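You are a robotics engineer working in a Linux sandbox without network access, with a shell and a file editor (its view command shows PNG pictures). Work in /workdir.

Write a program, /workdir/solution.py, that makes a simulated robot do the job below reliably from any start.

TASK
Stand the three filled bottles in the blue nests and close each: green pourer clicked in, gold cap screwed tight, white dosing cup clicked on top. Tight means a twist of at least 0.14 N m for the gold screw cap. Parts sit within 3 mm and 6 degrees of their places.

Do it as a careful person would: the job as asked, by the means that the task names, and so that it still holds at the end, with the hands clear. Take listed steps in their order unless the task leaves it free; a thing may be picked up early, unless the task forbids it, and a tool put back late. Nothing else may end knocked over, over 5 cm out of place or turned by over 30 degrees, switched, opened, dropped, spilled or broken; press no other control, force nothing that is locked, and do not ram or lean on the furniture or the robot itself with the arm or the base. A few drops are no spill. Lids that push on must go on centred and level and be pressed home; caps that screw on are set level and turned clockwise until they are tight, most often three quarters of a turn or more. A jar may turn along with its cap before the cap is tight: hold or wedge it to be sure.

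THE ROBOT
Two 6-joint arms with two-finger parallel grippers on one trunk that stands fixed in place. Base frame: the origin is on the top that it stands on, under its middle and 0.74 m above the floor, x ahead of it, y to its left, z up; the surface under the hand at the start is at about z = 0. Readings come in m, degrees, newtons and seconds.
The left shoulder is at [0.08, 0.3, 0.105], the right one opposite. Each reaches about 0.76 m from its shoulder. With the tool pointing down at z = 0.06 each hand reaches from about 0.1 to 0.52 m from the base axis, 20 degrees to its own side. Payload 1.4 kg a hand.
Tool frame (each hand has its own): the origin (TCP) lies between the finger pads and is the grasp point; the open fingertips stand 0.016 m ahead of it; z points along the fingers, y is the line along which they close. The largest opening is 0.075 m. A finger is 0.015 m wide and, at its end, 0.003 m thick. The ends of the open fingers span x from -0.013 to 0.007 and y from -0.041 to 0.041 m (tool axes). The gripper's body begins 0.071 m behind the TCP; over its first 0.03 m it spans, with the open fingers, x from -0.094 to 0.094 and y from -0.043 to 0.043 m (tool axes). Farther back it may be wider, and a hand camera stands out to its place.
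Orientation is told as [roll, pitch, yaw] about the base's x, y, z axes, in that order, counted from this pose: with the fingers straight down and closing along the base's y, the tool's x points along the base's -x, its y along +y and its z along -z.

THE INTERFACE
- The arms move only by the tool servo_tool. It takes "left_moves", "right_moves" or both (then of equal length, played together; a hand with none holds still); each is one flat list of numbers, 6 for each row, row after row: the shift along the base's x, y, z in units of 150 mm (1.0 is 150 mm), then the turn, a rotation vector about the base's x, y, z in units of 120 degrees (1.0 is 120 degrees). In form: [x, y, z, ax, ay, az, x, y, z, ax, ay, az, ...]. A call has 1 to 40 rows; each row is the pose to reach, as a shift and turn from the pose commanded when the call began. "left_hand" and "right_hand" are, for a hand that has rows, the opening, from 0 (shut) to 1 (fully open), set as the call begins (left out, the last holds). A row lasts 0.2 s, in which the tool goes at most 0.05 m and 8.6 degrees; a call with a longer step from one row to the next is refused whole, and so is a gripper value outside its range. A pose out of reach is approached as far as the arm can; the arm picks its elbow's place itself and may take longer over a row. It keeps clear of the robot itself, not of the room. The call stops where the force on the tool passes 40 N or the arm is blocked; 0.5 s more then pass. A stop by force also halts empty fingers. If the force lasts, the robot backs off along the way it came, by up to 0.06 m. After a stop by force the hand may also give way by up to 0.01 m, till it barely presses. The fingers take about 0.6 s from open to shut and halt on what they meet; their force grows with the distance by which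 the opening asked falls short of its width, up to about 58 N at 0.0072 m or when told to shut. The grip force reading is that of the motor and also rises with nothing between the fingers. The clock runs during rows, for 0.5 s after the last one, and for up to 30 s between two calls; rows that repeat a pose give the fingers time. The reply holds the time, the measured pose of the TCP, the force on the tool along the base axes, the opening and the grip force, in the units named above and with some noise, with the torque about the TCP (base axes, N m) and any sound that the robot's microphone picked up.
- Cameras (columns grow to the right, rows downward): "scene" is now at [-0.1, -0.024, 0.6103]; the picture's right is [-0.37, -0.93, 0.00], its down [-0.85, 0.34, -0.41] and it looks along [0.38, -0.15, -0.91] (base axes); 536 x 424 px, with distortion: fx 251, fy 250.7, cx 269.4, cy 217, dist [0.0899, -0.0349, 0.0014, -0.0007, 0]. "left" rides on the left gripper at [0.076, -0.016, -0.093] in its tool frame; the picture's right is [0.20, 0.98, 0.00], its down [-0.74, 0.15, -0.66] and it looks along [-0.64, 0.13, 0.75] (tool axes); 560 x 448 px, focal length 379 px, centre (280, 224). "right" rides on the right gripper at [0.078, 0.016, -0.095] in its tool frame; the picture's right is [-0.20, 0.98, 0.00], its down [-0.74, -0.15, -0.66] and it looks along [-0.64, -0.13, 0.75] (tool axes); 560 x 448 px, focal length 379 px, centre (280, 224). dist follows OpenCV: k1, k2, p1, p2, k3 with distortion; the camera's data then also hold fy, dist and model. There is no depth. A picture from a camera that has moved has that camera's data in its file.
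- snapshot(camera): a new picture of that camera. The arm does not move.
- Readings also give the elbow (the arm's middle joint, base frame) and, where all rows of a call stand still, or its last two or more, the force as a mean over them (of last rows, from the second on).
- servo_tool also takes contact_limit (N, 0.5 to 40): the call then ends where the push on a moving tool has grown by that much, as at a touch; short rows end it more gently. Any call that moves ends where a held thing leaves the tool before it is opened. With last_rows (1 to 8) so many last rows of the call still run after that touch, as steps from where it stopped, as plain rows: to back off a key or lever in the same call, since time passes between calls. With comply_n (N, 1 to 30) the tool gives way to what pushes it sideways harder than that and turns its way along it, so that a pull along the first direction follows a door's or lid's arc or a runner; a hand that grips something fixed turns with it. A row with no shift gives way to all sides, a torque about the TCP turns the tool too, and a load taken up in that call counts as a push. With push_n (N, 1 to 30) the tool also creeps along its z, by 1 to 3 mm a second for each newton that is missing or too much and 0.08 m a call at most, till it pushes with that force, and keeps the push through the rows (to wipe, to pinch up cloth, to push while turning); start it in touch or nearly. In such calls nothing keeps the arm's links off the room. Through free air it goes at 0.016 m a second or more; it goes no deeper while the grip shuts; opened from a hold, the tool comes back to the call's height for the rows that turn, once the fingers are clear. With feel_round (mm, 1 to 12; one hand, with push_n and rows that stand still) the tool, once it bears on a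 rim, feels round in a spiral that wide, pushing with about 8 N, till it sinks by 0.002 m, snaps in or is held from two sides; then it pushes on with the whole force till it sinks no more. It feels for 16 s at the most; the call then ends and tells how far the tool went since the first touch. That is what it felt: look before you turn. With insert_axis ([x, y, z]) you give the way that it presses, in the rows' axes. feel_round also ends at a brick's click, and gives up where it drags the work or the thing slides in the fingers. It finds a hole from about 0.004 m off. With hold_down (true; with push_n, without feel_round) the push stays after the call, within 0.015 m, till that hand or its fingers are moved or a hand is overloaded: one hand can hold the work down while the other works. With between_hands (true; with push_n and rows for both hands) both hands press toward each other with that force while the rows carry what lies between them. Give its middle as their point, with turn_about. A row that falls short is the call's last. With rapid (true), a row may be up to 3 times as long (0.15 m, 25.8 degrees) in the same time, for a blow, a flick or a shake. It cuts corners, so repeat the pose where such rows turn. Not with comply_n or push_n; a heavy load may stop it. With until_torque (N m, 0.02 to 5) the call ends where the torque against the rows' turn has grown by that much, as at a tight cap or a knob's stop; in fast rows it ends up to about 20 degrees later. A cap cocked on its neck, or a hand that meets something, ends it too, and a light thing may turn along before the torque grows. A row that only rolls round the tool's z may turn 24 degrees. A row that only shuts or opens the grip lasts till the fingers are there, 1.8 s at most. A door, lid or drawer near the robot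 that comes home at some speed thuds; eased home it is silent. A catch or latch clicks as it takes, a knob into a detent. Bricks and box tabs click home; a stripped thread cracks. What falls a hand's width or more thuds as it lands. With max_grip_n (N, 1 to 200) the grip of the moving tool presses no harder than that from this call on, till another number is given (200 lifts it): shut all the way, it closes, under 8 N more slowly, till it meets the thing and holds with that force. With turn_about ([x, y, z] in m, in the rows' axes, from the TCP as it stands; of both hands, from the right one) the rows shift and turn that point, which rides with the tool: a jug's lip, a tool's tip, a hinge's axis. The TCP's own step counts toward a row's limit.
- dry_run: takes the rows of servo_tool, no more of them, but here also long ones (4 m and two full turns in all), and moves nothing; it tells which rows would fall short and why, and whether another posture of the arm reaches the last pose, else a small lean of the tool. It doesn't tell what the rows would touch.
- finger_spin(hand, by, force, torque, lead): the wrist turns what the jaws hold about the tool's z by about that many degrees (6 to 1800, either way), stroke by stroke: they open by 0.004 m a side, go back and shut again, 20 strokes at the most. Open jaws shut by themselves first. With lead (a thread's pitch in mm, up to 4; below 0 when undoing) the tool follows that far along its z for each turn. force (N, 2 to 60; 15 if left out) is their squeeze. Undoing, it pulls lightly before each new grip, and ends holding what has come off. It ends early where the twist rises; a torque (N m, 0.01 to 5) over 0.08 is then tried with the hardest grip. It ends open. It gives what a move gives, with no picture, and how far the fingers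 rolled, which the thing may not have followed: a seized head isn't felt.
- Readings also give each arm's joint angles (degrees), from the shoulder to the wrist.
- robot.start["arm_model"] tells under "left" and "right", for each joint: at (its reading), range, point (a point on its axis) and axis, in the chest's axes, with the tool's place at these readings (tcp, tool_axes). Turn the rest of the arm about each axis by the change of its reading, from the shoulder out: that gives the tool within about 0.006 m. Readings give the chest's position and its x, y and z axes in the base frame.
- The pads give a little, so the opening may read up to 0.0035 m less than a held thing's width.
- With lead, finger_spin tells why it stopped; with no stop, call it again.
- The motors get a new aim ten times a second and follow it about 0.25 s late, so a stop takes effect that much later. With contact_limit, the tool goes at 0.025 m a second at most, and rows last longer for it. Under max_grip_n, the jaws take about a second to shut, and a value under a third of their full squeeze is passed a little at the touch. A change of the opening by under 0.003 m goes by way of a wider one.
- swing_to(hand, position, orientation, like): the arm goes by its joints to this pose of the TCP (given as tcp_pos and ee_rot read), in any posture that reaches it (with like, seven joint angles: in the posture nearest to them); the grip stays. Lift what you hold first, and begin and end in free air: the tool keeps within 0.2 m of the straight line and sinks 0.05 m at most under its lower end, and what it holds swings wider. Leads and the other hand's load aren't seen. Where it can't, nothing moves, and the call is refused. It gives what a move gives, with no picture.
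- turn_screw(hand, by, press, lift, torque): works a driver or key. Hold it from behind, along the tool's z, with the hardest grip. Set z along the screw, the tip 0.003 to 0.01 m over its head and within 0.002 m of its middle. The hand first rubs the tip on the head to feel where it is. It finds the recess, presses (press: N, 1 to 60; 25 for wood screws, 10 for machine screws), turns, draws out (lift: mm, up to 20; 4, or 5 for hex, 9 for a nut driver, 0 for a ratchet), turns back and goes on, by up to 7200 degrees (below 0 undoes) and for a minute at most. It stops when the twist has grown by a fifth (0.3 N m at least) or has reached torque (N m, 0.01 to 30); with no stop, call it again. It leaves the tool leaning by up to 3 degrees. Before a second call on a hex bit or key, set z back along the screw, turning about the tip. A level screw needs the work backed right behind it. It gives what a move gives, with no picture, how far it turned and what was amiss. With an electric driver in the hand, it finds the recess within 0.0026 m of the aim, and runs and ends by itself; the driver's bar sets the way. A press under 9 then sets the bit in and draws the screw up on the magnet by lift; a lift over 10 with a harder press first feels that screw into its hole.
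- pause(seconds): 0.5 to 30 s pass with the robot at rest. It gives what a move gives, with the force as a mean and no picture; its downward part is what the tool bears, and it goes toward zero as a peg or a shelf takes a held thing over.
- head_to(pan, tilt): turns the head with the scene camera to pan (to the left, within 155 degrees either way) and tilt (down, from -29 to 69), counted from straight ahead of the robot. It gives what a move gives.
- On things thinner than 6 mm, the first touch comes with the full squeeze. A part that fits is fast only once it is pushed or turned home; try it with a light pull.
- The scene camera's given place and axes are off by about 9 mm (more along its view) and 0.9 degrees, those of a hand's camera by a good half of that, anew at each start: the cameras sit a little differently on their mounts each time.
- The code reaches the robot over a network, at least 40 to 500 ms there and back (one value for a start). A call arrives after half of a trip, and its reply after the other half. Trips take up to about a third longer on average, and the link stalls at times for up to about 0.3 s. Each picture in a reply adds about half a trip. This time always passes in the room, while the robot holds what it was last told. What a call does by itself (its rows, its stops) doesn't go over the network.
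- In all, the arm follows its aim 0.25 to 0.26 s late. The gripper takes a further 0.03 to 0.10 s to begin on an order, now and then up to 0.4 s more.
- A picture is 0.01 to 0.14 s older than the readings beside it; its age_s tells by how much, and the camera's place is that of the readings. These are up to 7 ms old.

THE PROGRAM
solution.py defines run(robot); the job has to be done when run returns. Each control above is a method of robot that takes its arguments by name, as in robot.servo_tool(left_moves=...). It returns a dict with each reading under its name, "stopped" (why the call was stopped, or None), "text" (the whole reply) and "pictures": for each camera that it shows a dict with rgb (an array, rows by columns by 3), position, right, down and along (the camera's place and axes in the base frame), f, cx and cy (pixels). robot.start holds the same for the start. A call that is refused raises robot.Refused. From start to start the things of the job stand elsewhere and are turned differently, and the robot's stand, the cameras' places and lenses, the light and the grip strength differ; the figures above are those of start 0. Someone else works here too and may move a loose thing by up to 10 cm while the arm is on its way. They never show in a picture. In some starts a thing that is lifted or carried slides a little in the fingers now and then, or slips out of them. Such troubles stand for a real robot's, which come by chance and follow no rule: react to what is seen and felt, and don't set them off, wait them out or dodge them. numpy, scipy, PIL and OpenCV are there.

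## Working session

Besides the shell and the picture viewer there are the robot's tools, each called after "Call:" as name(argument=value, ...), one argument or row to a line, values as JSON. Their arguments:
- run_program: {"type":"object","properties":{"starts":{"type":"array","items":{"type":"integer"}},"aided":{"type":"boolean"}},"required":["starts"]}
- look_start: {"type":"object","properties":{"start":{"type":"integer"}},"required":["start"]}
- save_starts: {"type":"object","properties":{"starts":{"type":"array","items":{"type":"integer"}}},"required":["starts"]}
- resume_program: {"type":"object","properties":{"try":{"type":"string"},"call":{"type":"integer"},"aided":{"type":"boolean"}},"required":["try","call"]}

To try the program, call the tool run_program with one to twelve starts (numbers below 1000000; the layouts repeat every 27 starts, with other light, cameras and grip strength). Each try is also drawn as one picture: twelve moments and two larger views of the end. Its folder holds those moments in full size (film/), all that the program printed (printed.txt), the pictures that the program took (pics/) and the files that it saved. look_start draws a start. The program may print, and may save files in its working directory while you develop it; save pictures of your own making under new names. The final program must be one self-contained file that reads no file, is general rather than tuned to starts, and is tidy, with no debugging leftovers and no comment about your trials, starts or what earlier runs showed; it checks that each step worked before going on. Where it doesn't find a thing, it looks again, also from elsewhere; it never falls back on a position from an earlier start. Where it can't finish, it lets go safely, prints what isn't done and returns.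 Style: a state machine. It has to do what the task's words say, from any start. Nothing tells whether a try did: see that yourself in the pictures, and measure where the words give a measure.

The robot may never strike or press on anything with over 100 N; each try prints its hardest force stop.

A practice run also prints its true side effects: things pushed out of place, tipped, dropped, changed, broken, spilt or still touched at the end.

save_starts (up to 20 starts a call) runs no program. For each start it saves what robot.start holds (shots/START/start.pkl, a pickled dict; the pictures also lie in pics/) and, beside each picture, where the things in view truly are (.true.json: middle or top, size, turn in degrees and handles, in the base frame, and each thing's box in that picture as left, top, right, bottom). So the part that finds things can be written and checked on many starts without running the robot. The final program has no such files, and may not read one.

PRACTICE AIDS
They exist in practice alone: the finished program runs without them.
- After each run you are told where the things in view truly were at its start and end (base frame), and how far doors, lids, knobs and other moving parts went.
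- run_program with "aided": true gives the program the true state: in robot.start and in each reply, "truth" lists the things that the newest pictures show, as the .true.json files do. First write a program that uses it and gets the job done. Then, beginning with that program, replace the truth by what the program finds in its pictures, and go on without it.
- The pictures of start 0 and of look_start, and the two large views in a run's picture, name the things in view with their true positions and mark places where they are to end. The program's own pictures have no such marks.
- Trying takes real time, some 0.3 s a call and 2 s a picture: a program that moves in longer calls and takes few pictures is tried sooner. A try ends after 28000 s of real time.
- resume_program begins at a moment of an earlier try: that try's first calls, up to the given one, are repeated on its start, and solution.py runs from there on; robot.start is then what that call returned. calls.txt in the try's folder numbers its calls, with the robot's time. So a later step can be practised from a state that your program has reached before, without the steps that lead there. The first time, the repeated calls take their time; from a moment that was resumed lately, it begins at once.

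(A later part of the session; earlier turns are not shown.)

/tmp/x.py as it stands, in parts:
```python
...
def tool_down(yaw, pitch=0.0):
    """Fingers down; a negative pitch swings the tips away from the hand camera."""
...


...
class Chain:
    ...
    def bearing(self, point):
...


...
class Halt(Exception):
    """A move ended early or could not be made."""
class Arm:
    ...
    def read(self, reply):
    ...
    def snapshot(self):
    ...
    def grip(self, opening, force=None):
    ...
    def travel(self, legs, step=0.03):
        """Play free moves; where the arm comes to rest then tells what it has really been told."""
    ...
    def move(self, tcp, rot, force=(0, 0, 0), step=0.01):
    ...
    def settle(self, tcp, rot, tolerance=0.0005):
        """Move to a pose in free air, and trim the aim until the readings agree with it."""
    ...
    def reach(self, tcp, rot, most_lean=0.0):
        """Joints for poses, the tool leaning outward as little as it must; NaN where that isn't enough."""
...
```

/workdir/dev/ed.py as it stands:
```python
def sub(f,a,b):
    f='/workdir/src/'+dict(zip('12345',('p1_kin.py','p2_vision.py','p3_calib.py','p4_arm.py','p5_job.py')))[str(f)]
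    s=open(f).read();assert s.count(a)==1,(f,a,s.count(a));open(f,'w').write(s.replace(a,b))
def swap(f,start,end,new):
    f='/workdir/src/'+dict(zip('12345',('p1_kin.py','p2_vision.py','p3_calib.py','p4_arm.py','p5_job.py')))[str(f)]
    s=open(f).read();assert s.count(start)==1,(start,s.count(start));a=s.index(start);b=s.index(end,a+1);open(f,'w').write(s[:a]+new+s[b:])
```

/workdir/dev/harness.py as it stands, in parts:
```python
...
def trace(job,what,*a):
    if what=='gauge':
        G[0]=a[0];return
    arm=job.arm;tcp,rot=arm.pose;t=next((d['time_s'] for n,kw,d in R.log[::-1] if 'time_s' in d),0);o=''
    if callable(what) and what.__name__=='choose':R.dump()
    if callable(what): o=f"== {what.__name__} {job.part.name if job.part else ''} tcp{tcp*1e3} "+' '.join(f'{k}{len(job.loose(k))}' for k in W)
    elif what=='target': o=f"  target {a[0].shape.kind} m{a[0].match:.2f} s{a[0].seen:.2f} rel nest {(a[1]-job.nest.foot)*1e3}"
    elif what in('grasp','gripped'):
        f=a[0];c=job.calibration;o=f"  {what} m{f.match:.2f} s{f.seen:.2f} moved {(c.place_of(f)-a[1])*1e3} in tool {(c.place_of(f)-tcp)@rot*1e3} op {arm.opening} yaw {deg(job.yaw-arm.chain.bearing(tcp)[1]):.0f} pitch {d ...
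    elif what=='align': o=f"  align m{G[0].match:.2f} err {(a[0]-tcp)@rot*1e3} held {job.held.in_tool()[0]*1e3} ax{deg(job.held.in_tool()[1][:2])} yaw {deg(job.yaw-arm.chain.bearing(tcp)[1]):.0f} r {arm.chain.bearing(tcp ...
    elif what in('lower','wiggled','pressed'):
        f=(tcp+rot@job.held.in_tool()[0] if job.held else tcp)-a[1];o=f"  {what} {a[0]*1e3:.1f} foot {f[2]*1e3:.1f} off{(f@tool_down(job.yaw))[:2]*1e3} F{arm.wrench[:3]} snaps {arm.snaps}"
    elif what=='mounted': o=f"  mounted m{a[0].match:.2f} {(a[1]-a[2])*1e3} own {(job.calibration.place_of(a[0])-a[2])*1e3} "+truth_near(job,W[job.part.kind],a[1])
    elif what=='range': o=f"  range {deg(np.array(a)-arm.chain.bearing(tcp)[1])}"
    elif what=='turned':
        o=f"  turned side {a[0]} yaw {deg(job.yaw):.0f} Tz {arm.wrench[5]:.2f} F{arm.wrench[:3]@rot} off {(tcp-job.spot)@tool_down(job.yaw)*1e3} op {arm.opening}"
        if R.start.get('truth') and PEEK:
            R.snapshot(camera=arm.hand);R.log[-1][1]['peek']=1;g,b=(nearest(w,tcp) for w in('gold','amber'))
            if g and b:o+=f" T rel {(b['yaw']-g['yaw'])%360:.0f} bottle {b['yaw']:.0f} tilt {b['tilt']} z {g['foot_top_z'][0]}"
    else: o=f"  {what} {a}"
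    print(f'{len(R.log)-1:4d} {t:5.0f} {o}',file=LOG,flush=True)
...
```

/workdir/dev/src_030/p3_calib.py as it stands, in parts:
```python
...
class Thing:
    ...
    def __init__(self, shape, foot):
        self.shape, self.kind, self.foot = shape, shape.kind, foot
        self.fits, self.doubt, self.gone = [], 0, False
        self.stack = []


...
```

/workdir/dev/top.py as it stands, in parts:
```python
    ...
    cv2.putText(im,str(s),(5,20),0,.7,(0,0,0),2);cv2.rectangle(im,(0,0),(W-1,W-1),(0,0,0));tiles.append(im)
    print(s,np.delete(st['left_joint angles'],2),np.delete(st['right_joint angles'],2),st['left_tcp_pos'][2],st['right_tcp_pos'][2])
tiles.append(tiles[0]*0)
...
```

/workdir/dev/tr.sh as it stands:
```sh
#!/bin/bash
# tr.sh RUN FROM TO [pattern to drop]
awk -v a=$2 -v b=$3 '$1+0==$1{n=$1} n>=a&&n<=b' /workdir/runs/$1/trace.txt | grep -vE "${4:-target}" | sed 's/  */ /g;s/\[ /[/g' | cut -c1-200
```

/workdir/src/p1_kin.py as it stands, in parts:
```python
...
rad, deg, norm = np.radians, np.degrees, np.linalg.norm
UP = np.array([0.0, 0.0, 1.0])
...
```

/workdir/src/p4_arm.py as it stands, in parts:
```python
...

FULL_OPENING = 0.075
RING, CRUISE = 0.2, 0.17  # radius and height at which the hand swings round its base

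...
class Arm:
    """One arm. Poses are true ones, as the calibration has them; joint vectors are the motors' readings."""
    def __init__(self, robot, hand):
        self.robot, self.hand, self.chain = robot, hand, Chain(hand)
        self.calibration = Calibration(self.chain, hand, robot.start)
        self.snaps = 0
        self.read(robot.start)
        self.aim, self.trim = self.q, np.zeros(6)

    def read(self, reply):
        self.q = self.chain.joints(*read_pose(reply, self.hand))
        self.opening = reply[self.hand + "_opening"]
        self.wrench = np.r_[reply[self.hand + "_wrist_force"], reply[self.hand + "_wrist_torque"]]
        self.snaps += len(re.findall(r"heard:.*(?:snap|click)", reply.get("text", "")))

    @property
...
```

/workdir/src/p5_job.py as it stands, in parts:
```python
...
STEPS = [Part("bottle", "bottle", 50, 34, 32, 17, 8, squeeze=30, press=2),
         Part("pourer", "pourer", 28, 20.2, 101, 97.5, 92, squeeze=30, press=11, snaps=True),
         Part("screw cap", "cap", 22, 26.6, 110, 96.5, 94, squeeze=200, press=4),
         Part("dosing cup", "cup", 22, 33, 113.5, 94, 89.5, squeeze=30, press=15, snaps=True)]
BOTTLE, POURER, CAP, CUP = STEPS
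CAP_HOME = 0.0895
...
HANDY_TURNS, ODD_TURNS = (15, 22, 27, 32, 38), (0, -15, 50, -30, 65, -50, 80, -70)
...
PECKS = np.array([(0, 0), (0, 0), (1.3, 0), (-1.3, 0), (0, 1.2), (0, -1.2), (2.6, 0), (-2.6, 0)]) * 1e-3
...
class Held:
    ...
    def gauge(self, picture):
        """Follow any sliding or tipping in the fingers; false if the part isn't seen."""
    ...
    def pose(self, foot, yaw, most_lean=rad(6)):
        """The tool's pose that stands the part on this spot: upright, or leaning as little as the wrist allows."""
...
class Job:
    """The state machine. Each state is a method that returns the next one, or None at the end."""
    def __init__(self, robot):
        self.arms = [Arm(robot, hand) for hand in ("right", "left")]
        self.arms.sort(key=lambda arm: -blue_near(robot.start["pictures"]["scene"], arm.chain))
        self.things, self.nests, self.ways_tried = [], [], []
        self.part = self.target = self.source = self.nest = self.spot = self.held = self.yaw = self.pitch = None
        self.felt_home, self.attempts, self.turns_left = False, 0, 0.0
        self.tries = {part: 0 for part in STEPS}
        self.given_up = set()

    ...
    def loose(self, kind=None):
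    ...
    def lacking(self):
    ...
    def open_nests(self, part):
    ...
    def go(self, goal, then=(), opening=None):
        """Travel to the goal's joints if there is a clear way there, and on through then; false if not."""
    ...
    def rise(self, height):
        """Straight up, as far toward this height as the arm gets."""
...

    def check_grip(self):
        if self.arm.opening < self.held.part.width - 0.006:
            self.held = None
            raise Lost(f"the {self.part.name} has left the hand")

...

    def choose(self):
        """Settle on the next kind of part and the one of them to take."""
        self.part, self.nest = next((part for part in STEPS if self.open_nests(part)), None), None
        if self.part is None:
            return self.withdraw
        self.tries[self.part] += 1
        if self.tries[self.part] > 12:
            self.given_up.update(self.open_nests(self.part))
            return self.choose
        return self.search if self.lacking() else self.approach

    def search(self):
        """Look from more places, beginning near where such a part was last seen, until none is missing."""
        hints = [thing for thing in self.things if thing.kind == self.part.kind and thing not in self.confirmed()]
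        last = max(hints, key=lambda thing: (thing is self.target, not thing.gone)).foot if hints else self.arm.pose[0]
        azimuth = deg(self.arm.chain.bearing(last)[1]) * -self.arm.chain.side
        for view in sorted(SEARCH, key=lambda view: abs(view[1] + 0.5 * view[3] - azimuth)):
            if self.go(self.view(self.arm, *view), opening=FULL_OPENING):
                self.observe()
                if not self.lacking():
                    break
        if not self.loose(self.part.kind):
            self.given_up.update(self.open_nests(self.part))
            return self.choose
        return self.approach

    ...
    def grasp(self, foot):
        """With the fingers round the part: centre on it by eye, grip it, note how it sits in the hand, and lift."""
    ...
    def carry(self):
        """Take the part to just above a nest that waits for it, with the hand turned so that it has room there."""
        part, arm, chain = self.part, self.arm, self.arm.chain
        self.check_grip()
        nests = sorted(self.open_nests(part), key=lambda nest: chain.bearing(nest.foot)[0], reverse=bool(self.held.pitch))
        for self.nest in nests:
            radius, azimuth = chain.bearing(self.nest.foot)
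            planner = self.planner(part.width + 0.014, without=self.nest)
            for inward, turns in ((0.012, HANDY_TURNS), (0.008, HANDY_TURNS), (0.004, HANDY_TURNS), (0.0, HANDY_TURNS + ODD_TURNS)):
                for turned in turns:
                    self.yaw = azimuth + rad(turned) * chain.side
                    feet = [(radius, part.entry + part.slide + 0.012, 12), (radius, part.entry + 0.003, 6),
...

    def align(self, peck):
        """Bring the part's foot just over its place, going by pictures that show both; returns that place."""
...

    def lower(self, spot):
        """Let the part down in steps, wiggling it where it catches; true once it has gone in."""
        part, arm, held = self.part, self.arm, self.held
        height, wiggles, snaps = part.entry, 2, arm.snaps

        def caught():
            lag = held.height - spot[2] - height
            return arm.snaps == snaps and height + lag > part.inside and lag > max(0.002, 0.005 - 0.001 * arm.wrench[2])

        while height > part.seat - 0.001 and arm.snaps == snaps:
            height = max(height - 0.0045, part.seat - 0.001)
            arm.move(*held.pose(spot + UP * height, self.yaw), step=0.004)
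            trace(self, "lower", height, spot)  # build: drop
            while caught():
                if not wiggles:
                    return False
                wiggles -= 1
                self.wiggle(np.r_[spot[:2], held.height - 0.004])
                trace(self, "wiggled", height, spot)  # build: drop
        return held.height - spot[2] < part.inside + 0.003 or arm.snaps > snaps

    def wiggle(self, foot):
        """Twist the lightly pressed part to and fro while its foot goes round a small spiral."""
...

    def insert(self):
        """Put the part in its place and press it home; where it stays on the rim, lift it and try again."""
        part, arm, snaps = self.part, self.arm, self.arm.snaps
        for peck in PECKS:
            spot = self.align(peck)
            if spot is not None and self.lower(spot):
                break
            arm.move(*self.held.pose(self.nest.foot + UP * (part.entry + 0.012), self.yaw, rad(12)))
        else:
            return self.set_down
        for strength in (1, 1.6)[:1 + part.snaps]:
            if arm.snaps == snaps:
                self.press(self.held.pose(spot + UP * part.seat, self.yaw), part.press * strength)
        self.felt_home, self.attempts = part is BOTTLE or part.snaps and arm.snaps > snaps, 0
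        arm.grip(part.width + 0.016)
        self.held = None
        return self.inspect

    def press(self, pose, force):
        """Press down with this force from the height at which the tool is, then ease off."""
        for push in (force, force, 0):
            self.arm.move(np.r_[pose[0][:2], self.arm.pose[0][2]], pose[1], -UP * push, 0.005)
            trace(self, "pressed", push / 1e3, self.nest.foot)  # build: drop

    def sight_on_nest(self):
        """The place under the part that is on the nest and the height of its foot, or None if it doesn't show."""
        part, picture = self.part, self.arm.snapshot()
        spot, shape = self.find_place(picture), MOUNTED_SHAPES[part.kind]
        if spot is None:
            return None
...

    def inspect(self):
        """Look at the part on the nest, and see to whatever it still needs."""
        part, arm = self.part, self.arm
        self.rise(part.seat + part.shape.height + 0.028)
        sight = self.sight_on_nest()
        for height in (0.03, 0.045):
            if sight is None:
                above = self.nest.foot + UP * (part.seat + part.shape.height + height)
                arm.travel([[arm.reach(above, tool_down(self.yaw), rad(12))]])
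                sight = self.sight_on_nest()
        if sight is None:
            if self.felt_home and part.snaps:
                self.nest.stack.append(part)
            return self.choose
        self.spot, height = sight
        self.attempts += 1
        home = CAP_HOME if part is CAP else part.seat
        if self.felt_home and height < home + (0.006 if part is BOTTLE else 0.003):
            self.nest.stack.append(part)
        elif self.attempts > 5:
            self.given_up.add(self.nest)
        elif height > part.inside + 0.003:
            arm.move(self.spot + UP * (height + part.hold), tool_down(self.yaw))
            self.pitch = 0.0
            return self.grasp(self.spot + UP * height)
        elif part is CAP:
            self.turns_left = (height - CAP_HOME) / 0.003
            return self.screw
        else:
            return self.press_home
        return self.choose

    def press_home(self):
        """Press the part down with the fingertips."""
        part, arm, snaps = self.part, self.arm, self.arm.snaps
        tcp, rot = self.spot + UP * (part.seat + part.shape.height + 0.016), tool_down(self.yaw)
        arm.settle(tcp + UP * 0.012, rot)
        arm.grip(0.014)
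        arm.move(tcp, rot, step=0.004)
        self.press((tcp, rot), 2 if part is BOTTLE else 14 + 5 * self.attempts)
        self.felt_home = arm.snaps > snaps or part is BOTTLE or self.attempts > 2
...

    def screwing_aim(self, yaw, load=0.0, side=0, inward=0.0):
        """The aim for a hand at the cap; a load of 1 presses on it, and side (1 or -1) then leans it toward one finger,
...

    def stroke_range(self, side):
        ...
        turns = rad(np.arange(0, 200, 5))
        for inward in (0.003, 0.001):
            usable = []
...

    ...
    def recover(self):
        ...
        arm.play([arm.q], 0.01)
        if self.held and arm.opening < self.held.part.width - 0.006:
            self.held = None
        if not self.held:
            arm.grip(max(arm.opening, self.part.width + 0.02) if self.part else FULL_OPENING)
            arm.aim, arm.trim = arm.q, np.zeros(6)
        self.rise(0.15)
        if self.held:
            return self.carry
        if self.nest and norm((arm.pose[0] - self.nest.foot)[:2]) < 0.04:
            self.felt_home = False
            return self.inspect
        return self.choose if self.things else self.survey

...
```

```bash
cd /workdir/dev && export OMP_NUM_THREADS=1 && cat > e4.py <<'E'
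from ed import *
sub(4,"        self.snaps = 0\n","        self.clicks = 0  # clicks heard, less the pops of parts that came loose again\n")
sub(4,"""        self.snaps += len(re.findall(r"heard:.*(?:snap|click)", reply.get("text", "")))
""","""        sounds = " ".join(re.findall(r"heard:.*", reply.get("text", "")))
        self.clicks += sounds.count("snap") + sounds.count("click") - sounds.count("pop")
""")
sub(3,"        self.stack = []\n","        self.stack, self.unfastened = [], False  # of a nest: the parts fitted, and whether one more sits loose on them\n")
sub(5,"""        self.felt_home, self.attempts, self.turns_left = False, 0, 0.0
""","""        self.placed, self.felt_home, self.attempts, self.turns_left = False, False, 0, 0.0
""")
swap(5,"    def choose(self):","    def search(self):",'''    def choose(self):
        """Settle on the next kind of part, and on what to do about it."""
        self.part = next((part for part in STEPS if self.open_nests(part)), None)
        if self.part is None:
            return self.withdraw
        self.placed, self.felt_home, self.attempts, self.arm.clicks = False, False, 0, 0
        self.tries[self.part] += 1
        if self.tries[self.part] > 12:
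            self.given_up.update(self.open_nests(self.part))
            return self.choose
        self.nest = next((nest for nest in self.open_nests(self.part) if nest.unfastened), None)
        return self.revisit if self.nest else self.search if self.lacking() else self.approach

    def revisit(self):
        """Go back to a nest whose top part has come loose."""
        self.nest.unfastened = False
        for turned in HANDY_TURNS + ODD_TURNS:
            self.yaw = self.arm.chain.bearing(self.nest.foot)[1] + rad(turned) * self.arm.chain.side
            if self.go(self.over_nest(0.045), [self.over_nest(0.016)], self.part.width + 0.016):
                return self.inspect
        raise Halt("no clear way to the nest")

''')
sub(5,"""    def check_grip(self):""","""    def over_nest(self, height):
        \"\"\"Joints for the hand at this height over the top of the part on the nest.\"\"\"
        top = self.part.seat + self.part.shape.height
        return self.arm.reach(self.nest.foot + UP * (top + height), tool_down(self.yaw), rad(12))

    def check_grip(self):""")
swap(5,"    def lower(self, spot):","    def wiggle(self, foot):",'''    def lower(self, spot):
        """Let the part down in steps, wiggling it where it catches; true once it has gone in."""
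        part, arm, held = self.part, self.arm, self.held
        height, wiggles = part.entry, 2

        def caught():
            lag = held.height - spot[2] - height
            return not arm.clicks and height + lag > part.inside and lag > max(0.002, 0.005 - 0.001 * arm.wrench[2])

        while height > part.seat - 0.001 and not arm.clicks:
            height = max(height - 0.0045, part.seat - 0.001)
            arm.move(*held.pose(spot + UP * height, self.yaw), step=0.004)
            trace(self, "lower", height, spot)  # build: drop
            while caught():
                if not wiggles:
                    return False
                wiggles -= 1
                self.wiggle(np.r_[spot[:2], held.height - 0.004])
                trace(self, "wiggled", height, spot)  # build: drop
        return arm.clicks > 0 if arm.clicks else held.height - spot[2] < part.inside + 0.003

''')
swap(5,"    def insert(self):","    def sight_on_nest(self):",'''    def insert(self):
        """Put the part in its place and press it home; where it stays on the rim, lift it and try again."""
        part, arm, nest = self.part, self.arm, self.nest
        for peck in PECKS:
            self.spot = self.align(peck)
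            if self.spot is not None and self.lower(self.spot):
                break
            arm.move(*self.held.pose(nest.foot + UP * (part.entry + 0.012), self.yaw, rad(12)))
            if arm.clicks < 0 and part is CAP:
                nest.stack, nest.unfastened = nest.stack[:-1], True
                return self.set_down
            arm.clicks = 0
        else:
            return self.set_down
        self.press(self.held.pose(self.spot + UP * part.seat, self.yaw), part.press * np.array([1, 1, 1.6] if part.snaps else [1, 1]))
        arm.grip(part.width + 0.016)
        self.held, self.placed, self.felt_home = None, True, part is BOTTLE
        return self.inspect

    def press(self, pose, forces):
        """Press down with one force after the other, from the height at which the tool is, until a click; then ease off."""
        clicked = False
        for force in [*forces, 0]:
            if not (clicked and force):
                self.arm.move(np.r_[pose[0][:2], self.arm.pose[0][2]], pose[1], -UP * force, 0.005)
                trace(self, "pressed", force / 1e3, self.nest.foot)  # build: drop
            clicked = clicked or self.arm.clicks > 0 and not OLD  # build: drop

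''')
swap(5,"    def inspect(self):","    def screwing_aim(",'''    def inspect(self):
        """Look at the part on the nest, and see to whatever it still needs."""
        part, arm = self.part, self.arm
        self.rise(part.seat + part.shape.height + 0.028)
        sight = self.sight_on_nest()
        for height in (0.03, 0.045):
            if sight is None:
                arm.travel([[self.over_nest(height)]])
                sight = self.sight_on_nest()
        if sight is None and not self.placed:
            return self.choose
        home = CAP_HOME if part is CAP else part.seat
        self.spot, height = sight or (self.spot, home if self.felt_home else part.seat)
        self.attempts += 1
        if (self.felt_home or part.snaps and arm.clicks > 0) and height < home + (0.006 if part is BOTTLE else 0.003):
            self.nest.stack.append(part)
        elif self.attempts > 5:
            self.given_up.add(self.nest)
        elif height > part.inside + 0.003:
            arm.move(self.spot + UP * (height + part.hold), tool_down(self.yaw))
            self.pitch = 0.0
            return self.grasp(self.spot + UP * height)
        elif part is CAP:
            self.turns_left = (height - CAP_HOME) / 0.003
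            return self.screw
        else:
            return self.press_home
        return self.choose

    def press_home(self):
        """Press the part down with the fingertips."""
        part, arm = self.part, self.arm
        tcp, rot = self.spot + UP * (part.seat + part.shape.height + 0.016), tool_down(self.yaw)
        arm.settle(tcp + UP * 0.012, rot)
        arm.grip(0.014)
        arm.move(tcp, rot, step=0.004)
        self.press((tcp, rot), [2] if part is BOTTLE else part.press * np.array([0.7, 1, 1.2 + 0.2 * self.attempts]))
        self.felt_home = part is BOTTLE or self.attempts > 3
        arm.move(tcp + UP * 0.012, rot)
        arm.grip(part.width + 0.016)
        return self.inspect

''')
sub(5,"""            self.felt_home = False
            return self.inspect
""","""            self.placed = self.felt_home = False
            return self.inspect
""")
E
python e4.py && sed -i 's/arm\.snaps/arm.clicks/' harness.py && cd .. && python - <<'E'
s=open('src/p5_job.py').read()
s=s.replace("""        clicked = False
        for force in [*forces, 0]:
            if not (clicked and force):
                self.arm.move(np.r_[pose[0][:2], self.arm.pose[0][2]], pose[1], -UP * force, 0.005)
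                trace(self, "pressed", force / 1e3, self.nest.foot)  # build: drop
            clicked = clicked or self.arm.clicks > 0 and not OLD  # build: drop
""","""        for force in [*forces, 0]:
            if self.arm.clicks <= 0 or not force:
                self.arm.move(np.r_[pose[0][:2], self.arm.pose[0][2]], pose[1], -UP * force, 0.005)
                trace(self, "pressed", force / 1e3, self.nest.foot)  # build: drop
""")
open('src/p5_job.py','w').write(s)
E
cat > dev/x55.py <<'E'
"""replay 55 with the old pressing up to the pop, then go on with the new code; stop after the pourers"""
import harness
from p5_job import *
harness.REPLAY=('032_start55',254)
new=Job.press
def press(self,pose,forces):
    if len(harness.R.log)>254:return new(self,pose,forces)
    for f in (forces[0],forces[0],0):self.arm.move(np.r_[pose[0][:2],self.arm.pose[0][2]],pose[1],-UP*f,.005)
Job.press=press
choose=Job.choose
def stop(self):
    s=choose(self);return None if self.part is CAP else s
stop.__name__='choose';Job.choose=stop
E
python dev/build.py dev "import x55"; cat solution.py
```

```text
import sys;sys.path[:0]=['/workdir/dev']
import harness
harness.PEEK=True
run=harness.run
import x55
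```

Call:
resume_program(
  try="032_start55",
  call=254,
  aided=true,
)

```text
start 55: the program ran to its end; ended at 398 s after 15 calls; force stops 0; side effects: none; picture: runs/033_start55/film.png
truly, at the start (base frame, m): filled amber bottle middle [0.29, 0.414, 0.047], turned -71.0 degrees; filled amber bottle middle [0.059, 0.435, 0.047], turned -105.0 degrees; filled amber bottle middle [0.135, 0.42, 0.047], turned -114.0 degrees; green pourer middle [0.129, -0.052, 0.013], turned -168.0 degrees; gold screw cap middle [0.194, -0.039, 0.016], turned -168.0 degrees; white dosing cup middle [0.258, -0.025, 0.017], turned -168.0 degrees; green pourer middle [0.142, -0.117, 0.013], turned -168.0 degrees; gold screw cap middle [0.207, -0.103, 0.016], turned -168.0 degrees; white dosing cup middle [0.272, -0.09, 0.017], turned -168.0 degrees; green pourer middle [0.156, -0.181, 0.013], turned -168.0 degrees; gold screw cap middle [0.22, -0.168, 0.016], turned -168.0 degrees; white dosing cup middle [0.285, -0.155, 0.017], turned -168.0 degrees; leaflet middle [0.492, 0.105, 0.133], turned -94.0 degrees; grey closure tray middle [0.207, -0.103, 0.006], turned -78.0 degrees
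truly, at the end (base frame, m): filled amber bottle middle [0.195, 0.2, 0.055], turned -120.0 degrees; filled amber bottle middle [0.195, 0.1, 0.055], turned 88.0 degrees; filled amber bottle middle [0.195, 0.299, 0.055], turned -113.0 degrees; green pourer middle [0.195, 0.299, 0.101], turned -72.0 degrees; gold screw cap middle [0.194, -0.039, 0.016], turned -168.0 degrees; white dosing cup middle [0.258, -0.025, 0.017], turned -168.0 degrees; green pourer middle [0.195, 0.2, 0.101], turned -111.0 degrees; gold screw cap middle [0.207, -0.103, 0.016], turned -168.0 degrees; white dosing cup middle [0.272, -0.09, 0.017], turned -168.0 degrees; green pourer middle [0.195, 0.1, 0.101], turned -162.0 degrees; gold screw cap middle [0.22, -0.168, 0.016], turned -168.0 degrees; white dosing cup middle [0.285, -0.155, 0.017], turned -168.0 degrees; grey closure tray middle [0.207, -0.103, 0.006], turned -78.0 degrees; leaflet middle [0.492, 0.105, 0.133], turned -94.0 degrees; syrup bottle middle [0.145, -0.855, 0.048], turned -10.0 degrees; syrup bottle middle [0.07, -0.855, 0.048], turned -150.0 degrees
Not done: nest 1 lacks its screw cap, dosing cup; nest 2 lacks its screw cap, dosing cup; nest 3 lacks its screw cap, dosing cup
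call 253 heard: pop
```

```bash
cd /workdir/dev && ./tr.sh 033_start55 250 280
```

```text
 250 359 lower 92.0 foot 94.0 off[0. -1.4] F[0.6 0.2 0.7] snaps 0
 251 360 lower 91.0 foot 93.5 off[-0.5 -1.6] F[0.5 0.3 1.5] snaps 0
 255 381 == inspect pourer tcp[189. 100. 119.8] bottle0 pourer0 cap3 cup3
 257 382 mounted m1.00 [-0. -0. 92.9] own [0. -0.1 92.8] T[pourer [0.194, 0.1, 0.102] yaw-162 tilt0 z0.093]
 257 382 == press_home pourer tcp[189.4 98. 137.3] bottle0 pourer0 cap3 cup3
 264 393 pressed 7.7 foot 126.8 off[0.5 0. ] F[1.3 -0.2 7.1] snaps 1
 265 394 pressed 0.0 foot 127.7 off[1. -0.3] F[0.7 1. 0.6] snaps 1
 267 397 == inspect pourer tcp[189.8 100.4 137.6] bottle0 pourer0 cap3 cup3
 269 398 mounted m1.00 [0.2 0.2 91.7] own [0.6 -0.1 90.9] T[pourer [0.195, 0.1, 0.101] yaw-162 tilt0 z0.092]
 269 398 == choose pourer tcp[189.5 100.5 137.7] bottle0 pourer0 cap3 cup3
!! Not done: nest 1 lacks its screw cap, dosing cup; nest 2 lacks its screw cap, dosing cup; nest 3 lacks its screw cap, dosing cup
!! call 253 heard: pop
```

```bash
cd /workdir/dev && ./tr.sh 032_start52 285 330 'target|lower|align'; python calls.py ../runs/032_start52 312 331 | cut -c1-420
```

```text
 291 440 range [116. -114.]
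 295 451 turned side 0 yaw 122 Tz 0.01 F[-1.8 0.7 -19. ] off [-2.5 -1.2 -112. ] op 0.0272 T rel 211 bottle 156 tilt 1 z 0.094
 297 459 turned side 0 yaw -69 Tz 0.05 F[-0.2 -1.6 -14.9] off [-3.1 1.7 -110. ] op 0.0273 T rel 41 bottle 155 tilt 1 z 0.092
 300 463 turned side 9 yaw -69 Tz 0.03 F[0.6 -0.2 0.1] off [-1.7 1.4 -111.7] op 0.0428 T rel 41 bottle 155 tilt 0 z 0.092
 304 476 turned side 0 yaw 122 Tz 0.04 F[-1.3 3.2 -19.5] off [-2.8 -1.6 -111.3] op 0.0267 T rel 42 bottle 154 tilt 0 z 0.092
 306 485 turned side 0 yaw -69 Tz 0.00 F[1.6 -1.6 -13.7] off [-2. 1.8 -109.6] op 0.0266 T rel 234 bottle 154 tilt 0 z 0.09
 309 488 turned side 9 yaw -69 Tz 0.01 F[0.1 0.3 1.2] off [-0.2 1.7 -111.1] op 0.0428 T rel 234 bottle 154 tilt 0 z 0.091
 309 488 == tighten screw cap tcp[161.7 -250.9 111.1] bottle0 pourer0 cap2 cup3
 315 488 range [25.2 -114.8]
 317 488 range [-94.8 -94.8]
 319 488 range [-94.8 -94.8]
 323 502 turned side 1 yaw 51 Tz 0.10 F[0.8 -13.4 -21.1] off [-2.5 11.3 -113.3] op 0.0266 T rel 235 bottle 154 tilt 5 z 0.09
 325 512 turned side 1 yaw -24 Tz 0.05 F[1.9 -13.8 -20.2] off [-3. 14.3 -112.7] op 0.0266 T rel 313 bottle 157 tilt 5 z 0.089
 328 517 turned side 9 yaw -24 Tz -0.03 F[-0.5 0.9 -1.2] off [-3.5 0.8 -112.3] op 0.0426 T rel 313 bottle 157 tilt 0 z 0.09
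!! tighten: a pose is out of reach
312 dry_run 8  every row is in reach
313 dry_run 40  right hand would fall short: row 38, 39, 40 (row 38: joint 4 at its end (1 is at the shoulder); short by 0.004 m and 152.0 degrees; another posture of the arm reaches the last pose)
314 dry_run 35  right hand would fall short: row 31, 32, 33, 34, 35 (row 31: the arm would meet the robot's body; short by 0.005 m and 7.0 degrees; no clear posture reaches the last pose from here)
315 dry_run 32  right hand would fall short: row 26, 27, 28, 29, 30, 31, 32 (row 26: the arm would meet the robot's body; short by 0.006 m and 3.0 degrees; no clear posture reaches the last pose from here)
316 dry_run 5  every row is in reach
317 dry_run 40  right hand would fall short: row 38, 39, 40 (row 38: joint 4 at its end (1 is at the shoulder); short by 0.004 m and 152.0 degrees; another posture of the arm reaches the last pose)
318 dry_run 6  every row is in reach
319 dry_run 40  right hand would fall short: row 38, 39, 40 (row 38: joint 4 at its end (1 is at the shoulder); short by 0.002 m and 152.0 degrees; another posture of the arm reaches the last pose)
320 servo_tool 24 q[ 32.7 -26.1  37.2 -10.   -1.3  14. ] r0.110 z0.115 right joints allow a turn about the tool's z of: [140.0, -90.0]
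321 servo_tool 6 q[ 32.6 -26.2  37.1  -9.9  -1.1  14. ] r0.109 z0.115 right joints allow a turn about the tool's z of: [140.0, -90.0]
322 servo_tool 9 q[ 40.8 -27.8  38.1  -9.7  -4.5   6.3] r0.104 z0.115 right joints allow a turn about the tool's z of: [110.0, 0.0]
324 servo_tool 38 q[ 18.8 -23.5  35.9  -8.2  -4.  -46.8] r0.121 z0.114 right joints allow a turn about the tool's z of: [60.0, -190.0]
326 servo_tool 15 q[ 12.1 -28.1  38.4  -8.8  -1.6 -40.2] r0.110 z0.113 right joints allow a turn about the tool's z of: [70.0, -170.0]
327 servo_tool 3 q[ 11.8 -28.1  38.4  -8.9  -1.4 -39.9] r0.110 z0.113 right joints allow a turn about the tool's z of: [70.0, -170.0]
329 servo_tool 16 q[ 32.5 -26.2  37.2 -10.   -1.1  14.1] r0.109 z0.115 right joints allow a turn about the tool's z of: [140.0, -90.0]
330 servo_tool 6 q[ 33.1 -26.3  37.4 -10.   -1.2  14. ] r0.109 z0.114 right joints allow a turn about the tool's z of: [140.0, -90.0]
331 servo_tool 9 q[ 38.  -27.3  37.8 -10.   -3.    8.8] r0.106 z0.115 right hand out of reach, approached as far as the arm can: row 6 (row 6: the arm would meet the robot's body; short by 0.012 m and 2.0 degrees) | right joints allow a turn about the tool's z of: [130.0, -130.0]
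```

```bash
cd /workdir/dev && export OMP_NUM_THREADS=1 && cat > e5.py <<'E'
from ed import *
sub(4,"FULL_OPENING = 0.075\n","FULL_OPENING, EMPTY_OPENING = 0.075, 0.012\n")
sub(5,"""        if self.arm.opening < self.held.part.width - 0.006:
""","""        if self.arm.opening < EMPTY_OPENING:
""")
sub(5,"""        part, arm, chain = self.part, self.arm, self.arm.chain
        self.check_grip()
""","""        part, arm, chain = self.part, self.arm, self.arm.chain
        self.check_grip()
        if part.slide:
            self.held.gauge(arm.snapshot())
            self.rise(arm.pose[0][2] + 0.07 + part.slide - self.held.height)
""")
sub(5,"""        if self.held and arm.opening < self.held.part.width - 0.006:
            self.held = None
        if not self.held:
""","""        if self.held:
            arm.grip(0, self.part.squeeze)
            self.check_grip()
        else:
""")
sub(5,"for inward in (0.003, 0.001):","for inward in (0.002 + 0.001 * self.attempts, 0.001):")
E
python e5.py && cat > faults.py <<'E'
"""Fault injection for the rarely used paths; the kind of fault goes by the layout."""
import os,harness,p5_job as J
from p5_job import *
N=[0]
def once(key,n=1,seen={}):
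    seen[key]=seen.get(key,0)+1;return seen[key]<=n
def say(*a):print(*a,file=harness.LOG,flush=True)
def neck(mm):
    rise=Job.rise
    def f(self,h):
        if self.held and self.part is BOTTLE and once(('neck',id(self.target))):
            say('!! slide injected',mm);tcp,rot=self.arm.pose;self.arm.grip(.05);self.arm.move(tcp+UP*mm.pop(0)*1e-3,rot);self.arm.grip(0,30)
        rise(self,h)
    Job.rise=f
def never_in():
    lower=Job.lower
    def f(self,spot):
        if once(('in',self.part.kind),len(PECKS)):return False
        return lower(self,spot)
    Job.lower=f;J.PECKS=PECKS[:2]
    f.__defaults__=None
def pop():
    lower=Job.lower
    def f(self,spot):
        if self.part is CAP and once('pop'):say('!! pop injected');self.arm.clicks=-1
        return lower(self,spot)
    Job.lower=f
def on_rim():
    lower=Job.lower;press=Job.press
    def f(self,spot):
        if self.part is not BOTTLE and once(('rim',self.part.kind)):
            say('!! let go early');self.arm.move(*self.held.pose(spot+UP*(self.part.entry-.001),self.yaw),step=.004);N[0]=1;return True
        return lower(self,spot)
    def g(self,pose,forces):
        if N[0]:N[0]=0;return
        press(self,pose,forces)
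    Job.lower=f;Job.press=g
def halts():
    send=Arm.send;rng=np.random.default_rng(1)
    def f(self,path,**o):
        N[0]+=1
        if N[0]>35 and not o and len(path)>4 and rng.random()<.05:
            send(self,path[:len(path)//2]);self.aim,self.trim=self.q,np.zeros(6);raise Halt('injected stop')
        send(self,path,**o)
    Arm.send=f
def give_up():
    carry=Job.insert
    def f(self):
        if self.part is POURER:raise Halt('injected')
        return carry(self)
    f.__name__='insert';Job.insert=f;J.MOST_MISHAPS=2
run0=harness.run
def run(robot):
    import re
    n=int(re.findall(r'start(\d+)',os.getcwd()+' start-1'.replace('-1','0'))[0]);say('cwd',os.getcwd())
    key=round(float(robot.start['right_tcp_pos'][0])*1e4)
    kind=PLAN.get(n) or PLAN.get('any')
    exec(kind);run0(robot)
PLAN={}
E
cd .. && cat > solution.py <<'E'
import os
def run(robot): print(os.getcwd(), [k for k in robot.start if not k.startswith(('left','right'))], robot.start['text'][-200:])
E
```

```text
(no output)
```

Call:
run_program(
  starts=[22],
  aided=true,
)

```text
start 22: the program ran to its end; ended at 0 s after 0 calls; force stops 0; side effects: none; picture: runs/034_start22/film.png
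truly, at the start (base frame, m): green pourer middle [0.075, -0.445, 0.013], turned -170.0 degrees; gold screw cap middle [0.14, -0.434, 0.016], turned -170.0 degrees; white dosing cup middle [0.205, -0.422, 0.017], turned -170.0 degrees; green pourer middle [0.087, -0.51, 0.013], turned -170.0 degrees; gold screw cap middle [0.152, -0.499, 0.016], turned -170.0 degrees; white dosing cup middle [0.216, -0.487, 0.017], turned -170.0 degrees; green pourer middle [0.098, -0.575, 0.013], turned -170.0 degrees; gold screw cap middle [0.163, -0.564, 0.016], turned -170.0 degrees; white dosing cup middle [0.228, -0.552, 0.017], turned -170.0 degrees; grey closure tray middle [0.152, -0.499, 0.006], turned -80.0 degrees
truly, at the end (base frame, m): green pourer middle [0.075, -0.445, 0.013], turned -170.0 degrees; gold screw cap middle [0.14, -0.434, 0.016], turned -170.0 degrees; white dosing cup middle [0.205, -0.422, 0.017], turned -170.0 degrees; green pourer middle [0.087, -0.51, 0.013], turned -170.0 degrees; gold screw cap middle [0.152, -0.499, 0.016], turned -170.0 degrees; white dosing cup middle [0.216, -0.487, 0.017], turned -170.0 degrees; green pourer middle [0.098, -0.575, 0.013], turned -170.0 degrees; gold screw cap middle [0.163, -0.564, 0.016], turned -170.0 degrees; white dosing cup middle [0.228, -0.552, 0.017], turned -170.0 degrees; grey closure tray middle [0.152, -0.499, 0.006], turned -80.0 degrees
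/workdir/runs/034_start22 ['stopped', 'text', 'time_s', 'chest position', 'chest axes', 'truth', 'pictures', 'arm_model'] t_joint angles: [-79.1, 1.1, 0.0, 103.5, 75.7, 90.2, -78.7]
right_elbow: [0.0629, -0.3234, 0.3684]
chest position: [0.0, -0.0001, 0.105]
chest axes: [[1.0, 0.0, 0.0], [0.0, 1.0, 0.0], [0.0, 0.0, 1.0]]
```

```bash
cd /workdir && sed -i "s/once(('in',self.part.kind),len(PECKS))/once(('in',self.part.kind),2)/" dev/faults.py && python dev/build.py dev "import faults" "faults.PLAN={81:'neck([36,30,42])',103:'never_in()',85:'pop()',87:'on_rim()',88:'halts()',96:'halts()',90:'give_up()',89:'never_in()'}" "run=faults.run"
```

```text
(no output)
```

Call:
run_program(
  starts=[81,103,85,87,88,96,90,89],
  aided=true,
)

```text
start 81: the program ran to its end; ended at 1429 s after 857 calls; force stops 0; side effects: none; picture: runs/035_start81/film.png
truly, at the start (base frame, m): filled amber bottle middle [0.254, 0.073, 0.047], turned -89.0 degrees; filled amber bottle middle [0.192, 0.159, 0.047], turned -102.0 degrees; filled amber bottle middle [0.096, 0.071, 0.047], turned -64.0 degrees; green pourer middle [0.178, -0.485, 0.013], turned -173.0 degrees; gold screw cap middle [0.244, -0.477, 0.016], turned -173.0 degrees; white dosing cup middle [0.309, -0.469, 0.017], turned -173.0 degrees; green pourer middle [0.186, -0.55, 0.013], turned -173.0 degrees; gold screw cap middle [0.252, -0.543, 0.016], turned -173.0 degrees; white dosing cup middle [0.317, -0.535, 0.017], turned -173.0 degrees; green pourer middle [0.194, -0.616, 0.013], turned -173.0 degrees; gold screw cap middle [0.26, -0.608, 0.016], turned -173.0 degrees; white dosing cup middle [0.325, -0.6, 0.017], turned -173.0 degrees; grey closure tray middle [0.252, -0.543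, 0.006], turned -83.0 degrees
truly, at the end (base frame, m): filled amber bottle middle [0.195, -0.2, 0.055], turned -139.0 degrees; filled amber bottle middle [0.195, -0.1, 0.055], turned -49.0 degrees; filled amber bottle middle [0.195, -0.299, 0.055], turned -177.0 degrees; white dosing cup middle [0.195, -0.299, 0.103], turned -140.0 degrees; white dosing cup middle [0.195, -0.2, 0.103], turned -113.0 degrees; white dosing cup middle [0.195, -0.1, 0.103], turned -97.0 degrees; grey closure tray middle [0.252, -0.543, 0.006], turned -83.0 degrees; leaflet middle [0.437, -0.156, 0.133], turned -84.0 degrees
pick: a pose is out of reach
All three bottles stand closed in their nests.

start 103: the program ran to its end; ended at 1347 s after 920 calls; force stops 0; side effects: none; picture: runs/035_start103/film.png
truly, at the start (base frame, m): filled amber bottle middle [0.277, 0.053, 0.047], turned -94.0 degrees; filled amber bottle middle [0.282, 0.15, 0.047], turned -92.0 degrees; filled amber bottle middle [0.151, -0.012, 0.047], turned -48.0 degrees; green pourer middle [0.075, -0.445, 0.013], turned -170.0 degrees; gold screw cap middle [0.14, -0.434, 0.016], turned -170.0 degrees; white dosing cup middle [0.205, -0.422, 0.017], turned -170.0 degrees; green pourer middle [0.087, -0.51, 0.013], turned -170.0 degrees; gold screw cap middle [0.152, -0.499, 0.016], turned -170.0 degrees; white dosing cup middle [0.216, -0.487, 0.017], turned -170.0 degrees; green pourer middle [0.098, -0.575, 0.013], turned -170.0 degrees; gold screw cap middle [0.163, -0.564, 0.016], turned -170.0 degrees; white dosing cup middle [0.228, -0.552, 0.017], turned -170.0 degrees; grey closure tray middle [0.152, -0.499, 0.006], turned -80.0 degrees
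truly, at the end (base frame, m): filled amber bottle middle [0.196, -0.2, 0.055], turned -137.0 degrees; filled amber bottle middle [0.195, -0.101, 0.055], turned -113.0 degrees; filled amber bottle middle [0.196, -0.3, 0.055], turned -115.0 degrees; white dosing cup middle [0.195, -0.101, 0.103], turned -123.0 degrees; white dosing cup middle [0.196, -0.3, 0.103], turned -136.0 degrees; white dosing cup middle [0.196, -0.2, 0.103], turned -93.0 degrees; grey closure tray middle [0.152, -0.499, 0.006], turned -80.0 degrees; leaflet middle [0.46, -0.21, 0.133], turned -84.0 degrees
All three bottles stand closed in their nests.

start 85: the program ran to its end; ended at 1250 s after 846 calls; force stops 0; side effects: none; picture: runs/035_start85/film.png
truly, at the start (base frame, m): filled amber bottle middle [0.211, 0.037, 0.047], turned -82.0 degrees; filled amber bottle middle [0.198, 0.142, 0.047], turned -96.0 degrees; filled amber bottle middle [0.087, 0.045, 0.047], turned -54.0 degrees; green pourer middle [0.092, -0.506, 0.013], turned -168.0 degrees; gold screw cap middle [0.157, -0.492, 0.016], turned -168.0 degrees; white dosing cup middle [0.221, -0.478, 0.017], turned -168.0 degrees; green pourer middle [0.106, -0.57, 0.013], turned -168.0 degrees; gold screw cap middle [0.171, -0.556, 0.016], turned -168.0 degrees; white dosing cup middle [0.235, -0.542, 0.017], turned -168.0 degrees; green pourer middle [0.12, -0.635, 0.013], turned -168.0 degrees; gold screw cap middle [0.185, -0.621, 0.016], turned -168.0 degrees; white dosing cup middle [0.249, -0.607, 0.017], turned -168.0 degrees; grey closure tray middle [0.171, -0.556, 0.006], turned -78.0 degrees
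truly, at the end (base frame, m): filled amber bottle middle [0.195, -0.101, 0.055], turned -68.0 degrees; filled amber bottle middle [0.195, -0.2, 0.055], turned -111.0 degrees; white dosing cup middle [0.195, -0.2, 0.103], turned -85.0 degrees; white dosing cup middle [0.195, -0.101, 0.103], turned -63.0 degrees; grey closure tray middle [0.171, -0.556, 0.006], turned -78.0 degrees; leaflet middle [0.449, -0.181, 0.133], turned -86.0 degrees
All three bottles stand closed in their nests.

start 87: the program ran to its end; ended at 1061 s after 724 calls; force stops 0; side effects: none; picture: runs/035_start87/film.png
truly, at the start (base frame, m): filled amber bottle middle [0.198, 0.06, 0.047], turned -92.0 degrees; filled amber bottle middle [0.119, 0.159, 0.047], turned -123.0 degrees; filled amber bottle middle [0.108, -0.033, 0.047], turned -121.0 degrees; green pourer middle [0.159, -0.51, 0.013], turned -152.0 degrees; gold screw cap middle [0.217, -0.479, 0.016], turned -152.0 degrees; white dosing cup middle [0.275, -0.447, 0.017], turned -152.0 degrees; green pourer middle [0.19, -0.568, 0.013], turned -152.0 degrees; gold screw cap middle [0.248, -0.537, 0.016], turned -152.0 degrees; white dosing cup middle [0.306, -0.505, 0.017], turned -152.0 degrees; green pourer middle [0.222, -0.626, 0.013], turned -152.0 degrees; gold screw cap middle [0.28, -0.595, 0.016], turned -152.0 degrees; white dosing cup middle [0.338, -0.564, 0.017], turned -152.0 degrees; grey closure tray middle [0.248, -0.537, 0.006], turned -62.0 degrees; leaflet middle [0.435, -0.102, 0.133], turned -103.0 degrees
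truly, at the end (base frame, m): filled amber bottle middle [0.195, -0.2, 0.055], turned -142.0 degrees; filled amber bottle middle [0.195, -0.101, 0.055], turned -69.0 degrees; filled amber bottle middle [0.195, -0.299, 0.055], turned 132.0 degrees; white dosing cup middle [0.195, -0.299, 0.103], turned -133.0 degrees; white dosing cup middle [0.195, -0.2, 0.103], turned -91.0 degrees; white dosing cup middle [0.195, -0.101, 0.103], turned -69.0 degrees; grey closure tray middle [0.248, -0.537, 0.006], turned -62.0 degrees
All three bottles stand closed in their nests.

start 88: the program ran to its end; ended at 1166 s after 761 calls; force stops 0; side effects: none; picture: runs/035_start88/film.png
truly, at the start (base frame, m): filled amber bottle middle [0.204, 0.066, 0.047], turned -55.0 degrees; filled amber bottle middle [0.273, 0.065, 0.047], turned -122.0 degrees; filled amber bottle middle [0.135, -0.02, 0.047], turned -77.0 degrees; green pourer middle [0.098, -0.499, 0.013], turned -174.0 degrees; gold screw cap middle [0.163, -0.491, 0.016], turned -174.0 degrees; white dosing cup middle [0.229, -0.484, 0.017], turned -174.0 degrees; green pourer middle [0.105, -0.564, 0.013], turned -174.0 degrees; gold screw cap middle [0.171, -0.557, 0.016], turned -174.0 degrees; white dosing cup middle [0.236, -0.55, 0.017], turned -174.0 degrees; green pourer middle [0.112, -0.63, 0.013], turned -174.0 degrees; gold screw cap middle [0.178, -0.623, 0.016], turned -174.0 degrees; white dosing cup middle [0.243, -0.616, 0.017], turned -174.0 degrees; grey closure tray middle [0.171, -0.557, 0.006], turned -84.0 degrees
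truly, at the end (base frame, m): filled amber bottle middle [0.195, -0.199, 0.055], turned -46.0 degrees; filled amber bottle middle [0.194, -0.1, 0.055], turned -135.0 degrees; filled amber bottle middle [0.195, -0.3, 0.055], turned -154.0 degrees; white dosing cup middle [0.195, -0.3, 0.103], turned -141.0 degrees; white dosing cup middle [0.195, -0.199, 0.103], turned -93.0 degrees; white dosing cup middle [0.194, -0.1, 0.103], turned -67.0 degrees; grey closure tray middle [0.171, -0.557, 0.006], turned -84.0 degrees; leaflet middle [0.388, -0.19, 0.133], turned -93.0 degrees
carry: injected stop
carry: injected stop
approach: injected stop
screw: injected stop
pick: injected stop
All three bottles stand closed in their nests.

start 96: the program ran to its end; ended at 1144 s after 903 calls; force stops 0; side effects: none; picture: runs/035_start96/film.png
truly, at the start (base frame, m): filled amber bottle middle [0.162, -0.018, 0.047], turned -84.0 degrees; filled amber bottle middle [0.047, 0.116, 0.047], turned -105.0 degrees; filled amber bottle middle [-0.055, -0.099, 0.047], turned -59.0 degrees; green pourer middle [0.119, -0.526, 0.013], turned 171.0 degrees; gold screw cap middle [0.184, -0.535, 0.016], turned 171.0 degrees; white dosing cup middle [0.249, -0.545, 0.017], turned 171.0 degrees; green pourer middle [0.109, -0.591, 0.013], turned 171.0 degrees; gold screw cap middle [0.174, -0.601, 0.016], turned 171.0 degrees; white dosing cup middle [0.239, -0.611, 0.017], turned 171.0 degrees; green pourer middle [0.099, -0.656, 0.013], turned 171.0 degrees; gold screw cap middle [0.164, -0.666, 0.016], turned 171.0 degrees; white dosing cup middle [0.23, -0.676, 0.017], turned 171.0 degrees; grey closure tray middle [0.174, -0.601, 0.006],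 turned -99.0 degrees
truly, at the end (base frame, m): filled amber bottle middle [0.146, -0.35, 0.055], turned 131.0 degrees; filled amber bottle middle [0.145, -0.151, 0.055], turned -92.0 degrees; white dosing cup middle [0.146, -0.35, 0.103], turned 178.0 degrees; white dosing cup middle [0.145, -0.151, 0.103], turned -75.0 degrees; grey closure tray middle [0.174, -0.601, 0.006], turned -99.0 degrees; blue keeper plate middle [0.225, 0.88, 0.02], turned -86.0 degrees; leaflet middle [0.412, -0.16, 0.133], turned -100.0 degrees
carry: injected stop
approach: injected stop
carry: injected stop
screw: injected stop
approach: injected stop
All three bottles stand closed in their nests.

start 90: the program ran to its end; ended at 285 s after 204 calls; force stops 0; side effects: none; picture: runs/035_start90/film.png
truly, at the start (base frame, m): filled amber bottle middle [0.341, 0.057, 0.047], turned -94.0 degrees; filled amber bottle middle [0.184, 0.133, 0.047], turned -91.0 degrees; filled amber bottle middle [0.115, 0.016, 0.047], turned -53.0 degrees; green pourer middle [0.035, -0.45, 0.013], turned 173.0 degrees; gold screw cap middle [0.101, -0.458, 0.016], turned 173.0 degrees; white dosing cup middle [0.166, -0.466, 0.017], turned 173.0 degrees; green pourer middle [0.028, -0.516, 0.013], turned 173.0 degrees; gold screw cap middle [0.093, -0.524, 0.016], turned 173.0 degrees; white dosing cup middle [0.159, -0.532, 0.017], turned 173.0 degrees; green pourer middle [0.02, -0.581, 0.013], turned 173.0 degrees; gold screw cap middle [0.085, -0.589, 0.016], turned 173.0 degrees; white dosing cup middle [0.151, -0.597, 0.017], turned 173.0 degrees; leaflet middle [0.447, -0.26, 0.133], turned -101.0 degrees; grey closure tray middle [0.093, -0.524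, 0.006], turned -97.0 degrees
truly, at the end (base frame, m): filled amber bottle middle [0.195, -0.1, 0.055], turned -60.0 degrees; filled amber bottle middle [0.195, -0.2, 0.055], turned -82.0 degrees; filled amber bottle middle [0.195, -0.3, 0.055], turned -148.0 degrees; gold screw cap middle [0.101, -0.458, 0.016], turned 173.0 degrees; white dosing cup middle [0.166, -0.466, 0.017], turned 173.0 degrees; green pourer middle [0.028, -0.516, 0.013], turned 173.0 degrees; gold screw cap middle [0.093, -0.524, 0.016], turned 173.0 degrees; white dosing cup middle [0.159, -0.532, 0.017], turned 173.0 degrees; green pourer middle [0.02, -0.581, 0.013], turned 173.0 degrees; gold screw cap middle [0.085, -0.589, 0.016], turned 173.0 degrees; white dosing cup middle [0.151, -0.597, 0.017], turned 173.0 degrees; grey closure tray middle [0.093, -0.524, 0.006], turned -97.0 degrees; leaflet middle [0.447, -0.26, 0.133], turned -101.0 degrees; blue keeper plate middle [0.275, 0.93, 0.02], turned -86.0 degrees
insert: injected
insert: injected
Not done: nest 1 lacks its pourer, screw cap, dosing cup; nest 2 lacks its pourer, screw cap, dosing cup; nest 3 lacks its pourer, screw cap, dosing cup

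start 89: the program ran to its end; ended at 1386 s after 1114 calls; force stops 0; side effects: none; picture: runs/035_start89/film.png
truly, at the start (base frame, m): filled amber bottle middle [0.025, -0.504, 0.047], turned 75.0 degrees; filled amber bottle middle [0.275, -0.607, 0.047], turned 89.0 degrees; filled amber bottle middle [0.349, -0.472, 0.047], turned 103.0 degrees; green pourer middle [0.267, -0.049, 0.013], turned -28.0 degrees; gold screw cap middle [0.209, -0.018, 0.016], turned -28.0 degrees; white dosing cup middle [0.15, 0.013, 0.017], turned -28.0 degrees; green pourer middle [0.298, 0.009, 0.013], turned -28.0 degrees; gold screw cap middle [0.24, 0.04, 0.016], turned -28.0 degrees; white dosing cup middle [0.182, 0.071, 0.017], turned -28.0 degrees; green pourer middle [0.329, 0.067, 0.013], turned -28.0 degrees; gold screw cap middle [0.271, 0.099, 0.016], turned -28.0 degrees; white dosing cup middle [0.213, 0.13, 0.017], turned -28.0 degrees; grey closure tray middle [0.24, 0.04, 0.006], turned 62.0 degrees
truly, at the end (base frame, m): filled amber bottle middle [0.155, -0.35, 0.055], turned 90.0 degrees; filled amber bottle middle [0.155, -0.15, 0.055], turned 179.0 degrees; filled amber bottle middle [0.155, -0.249, 0.055], turned 134.0 degrees; white dosing cup middle [0.155, -0.15, 0.103], turned -32.0 degrees; white dosing cup middle [0.155, -0.249, 0.103], turned -88.0 degrees; white dosing cup middle [0.155, -0.35, 0.103], turned -123.0 degrees; leaflet middle [-0.148, -0.253, 0.133], turned 91.0 degrees
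tighten: a pose is out of reach
tighten: a pose is out of reach
All three bottles stand closed in their nests.
```

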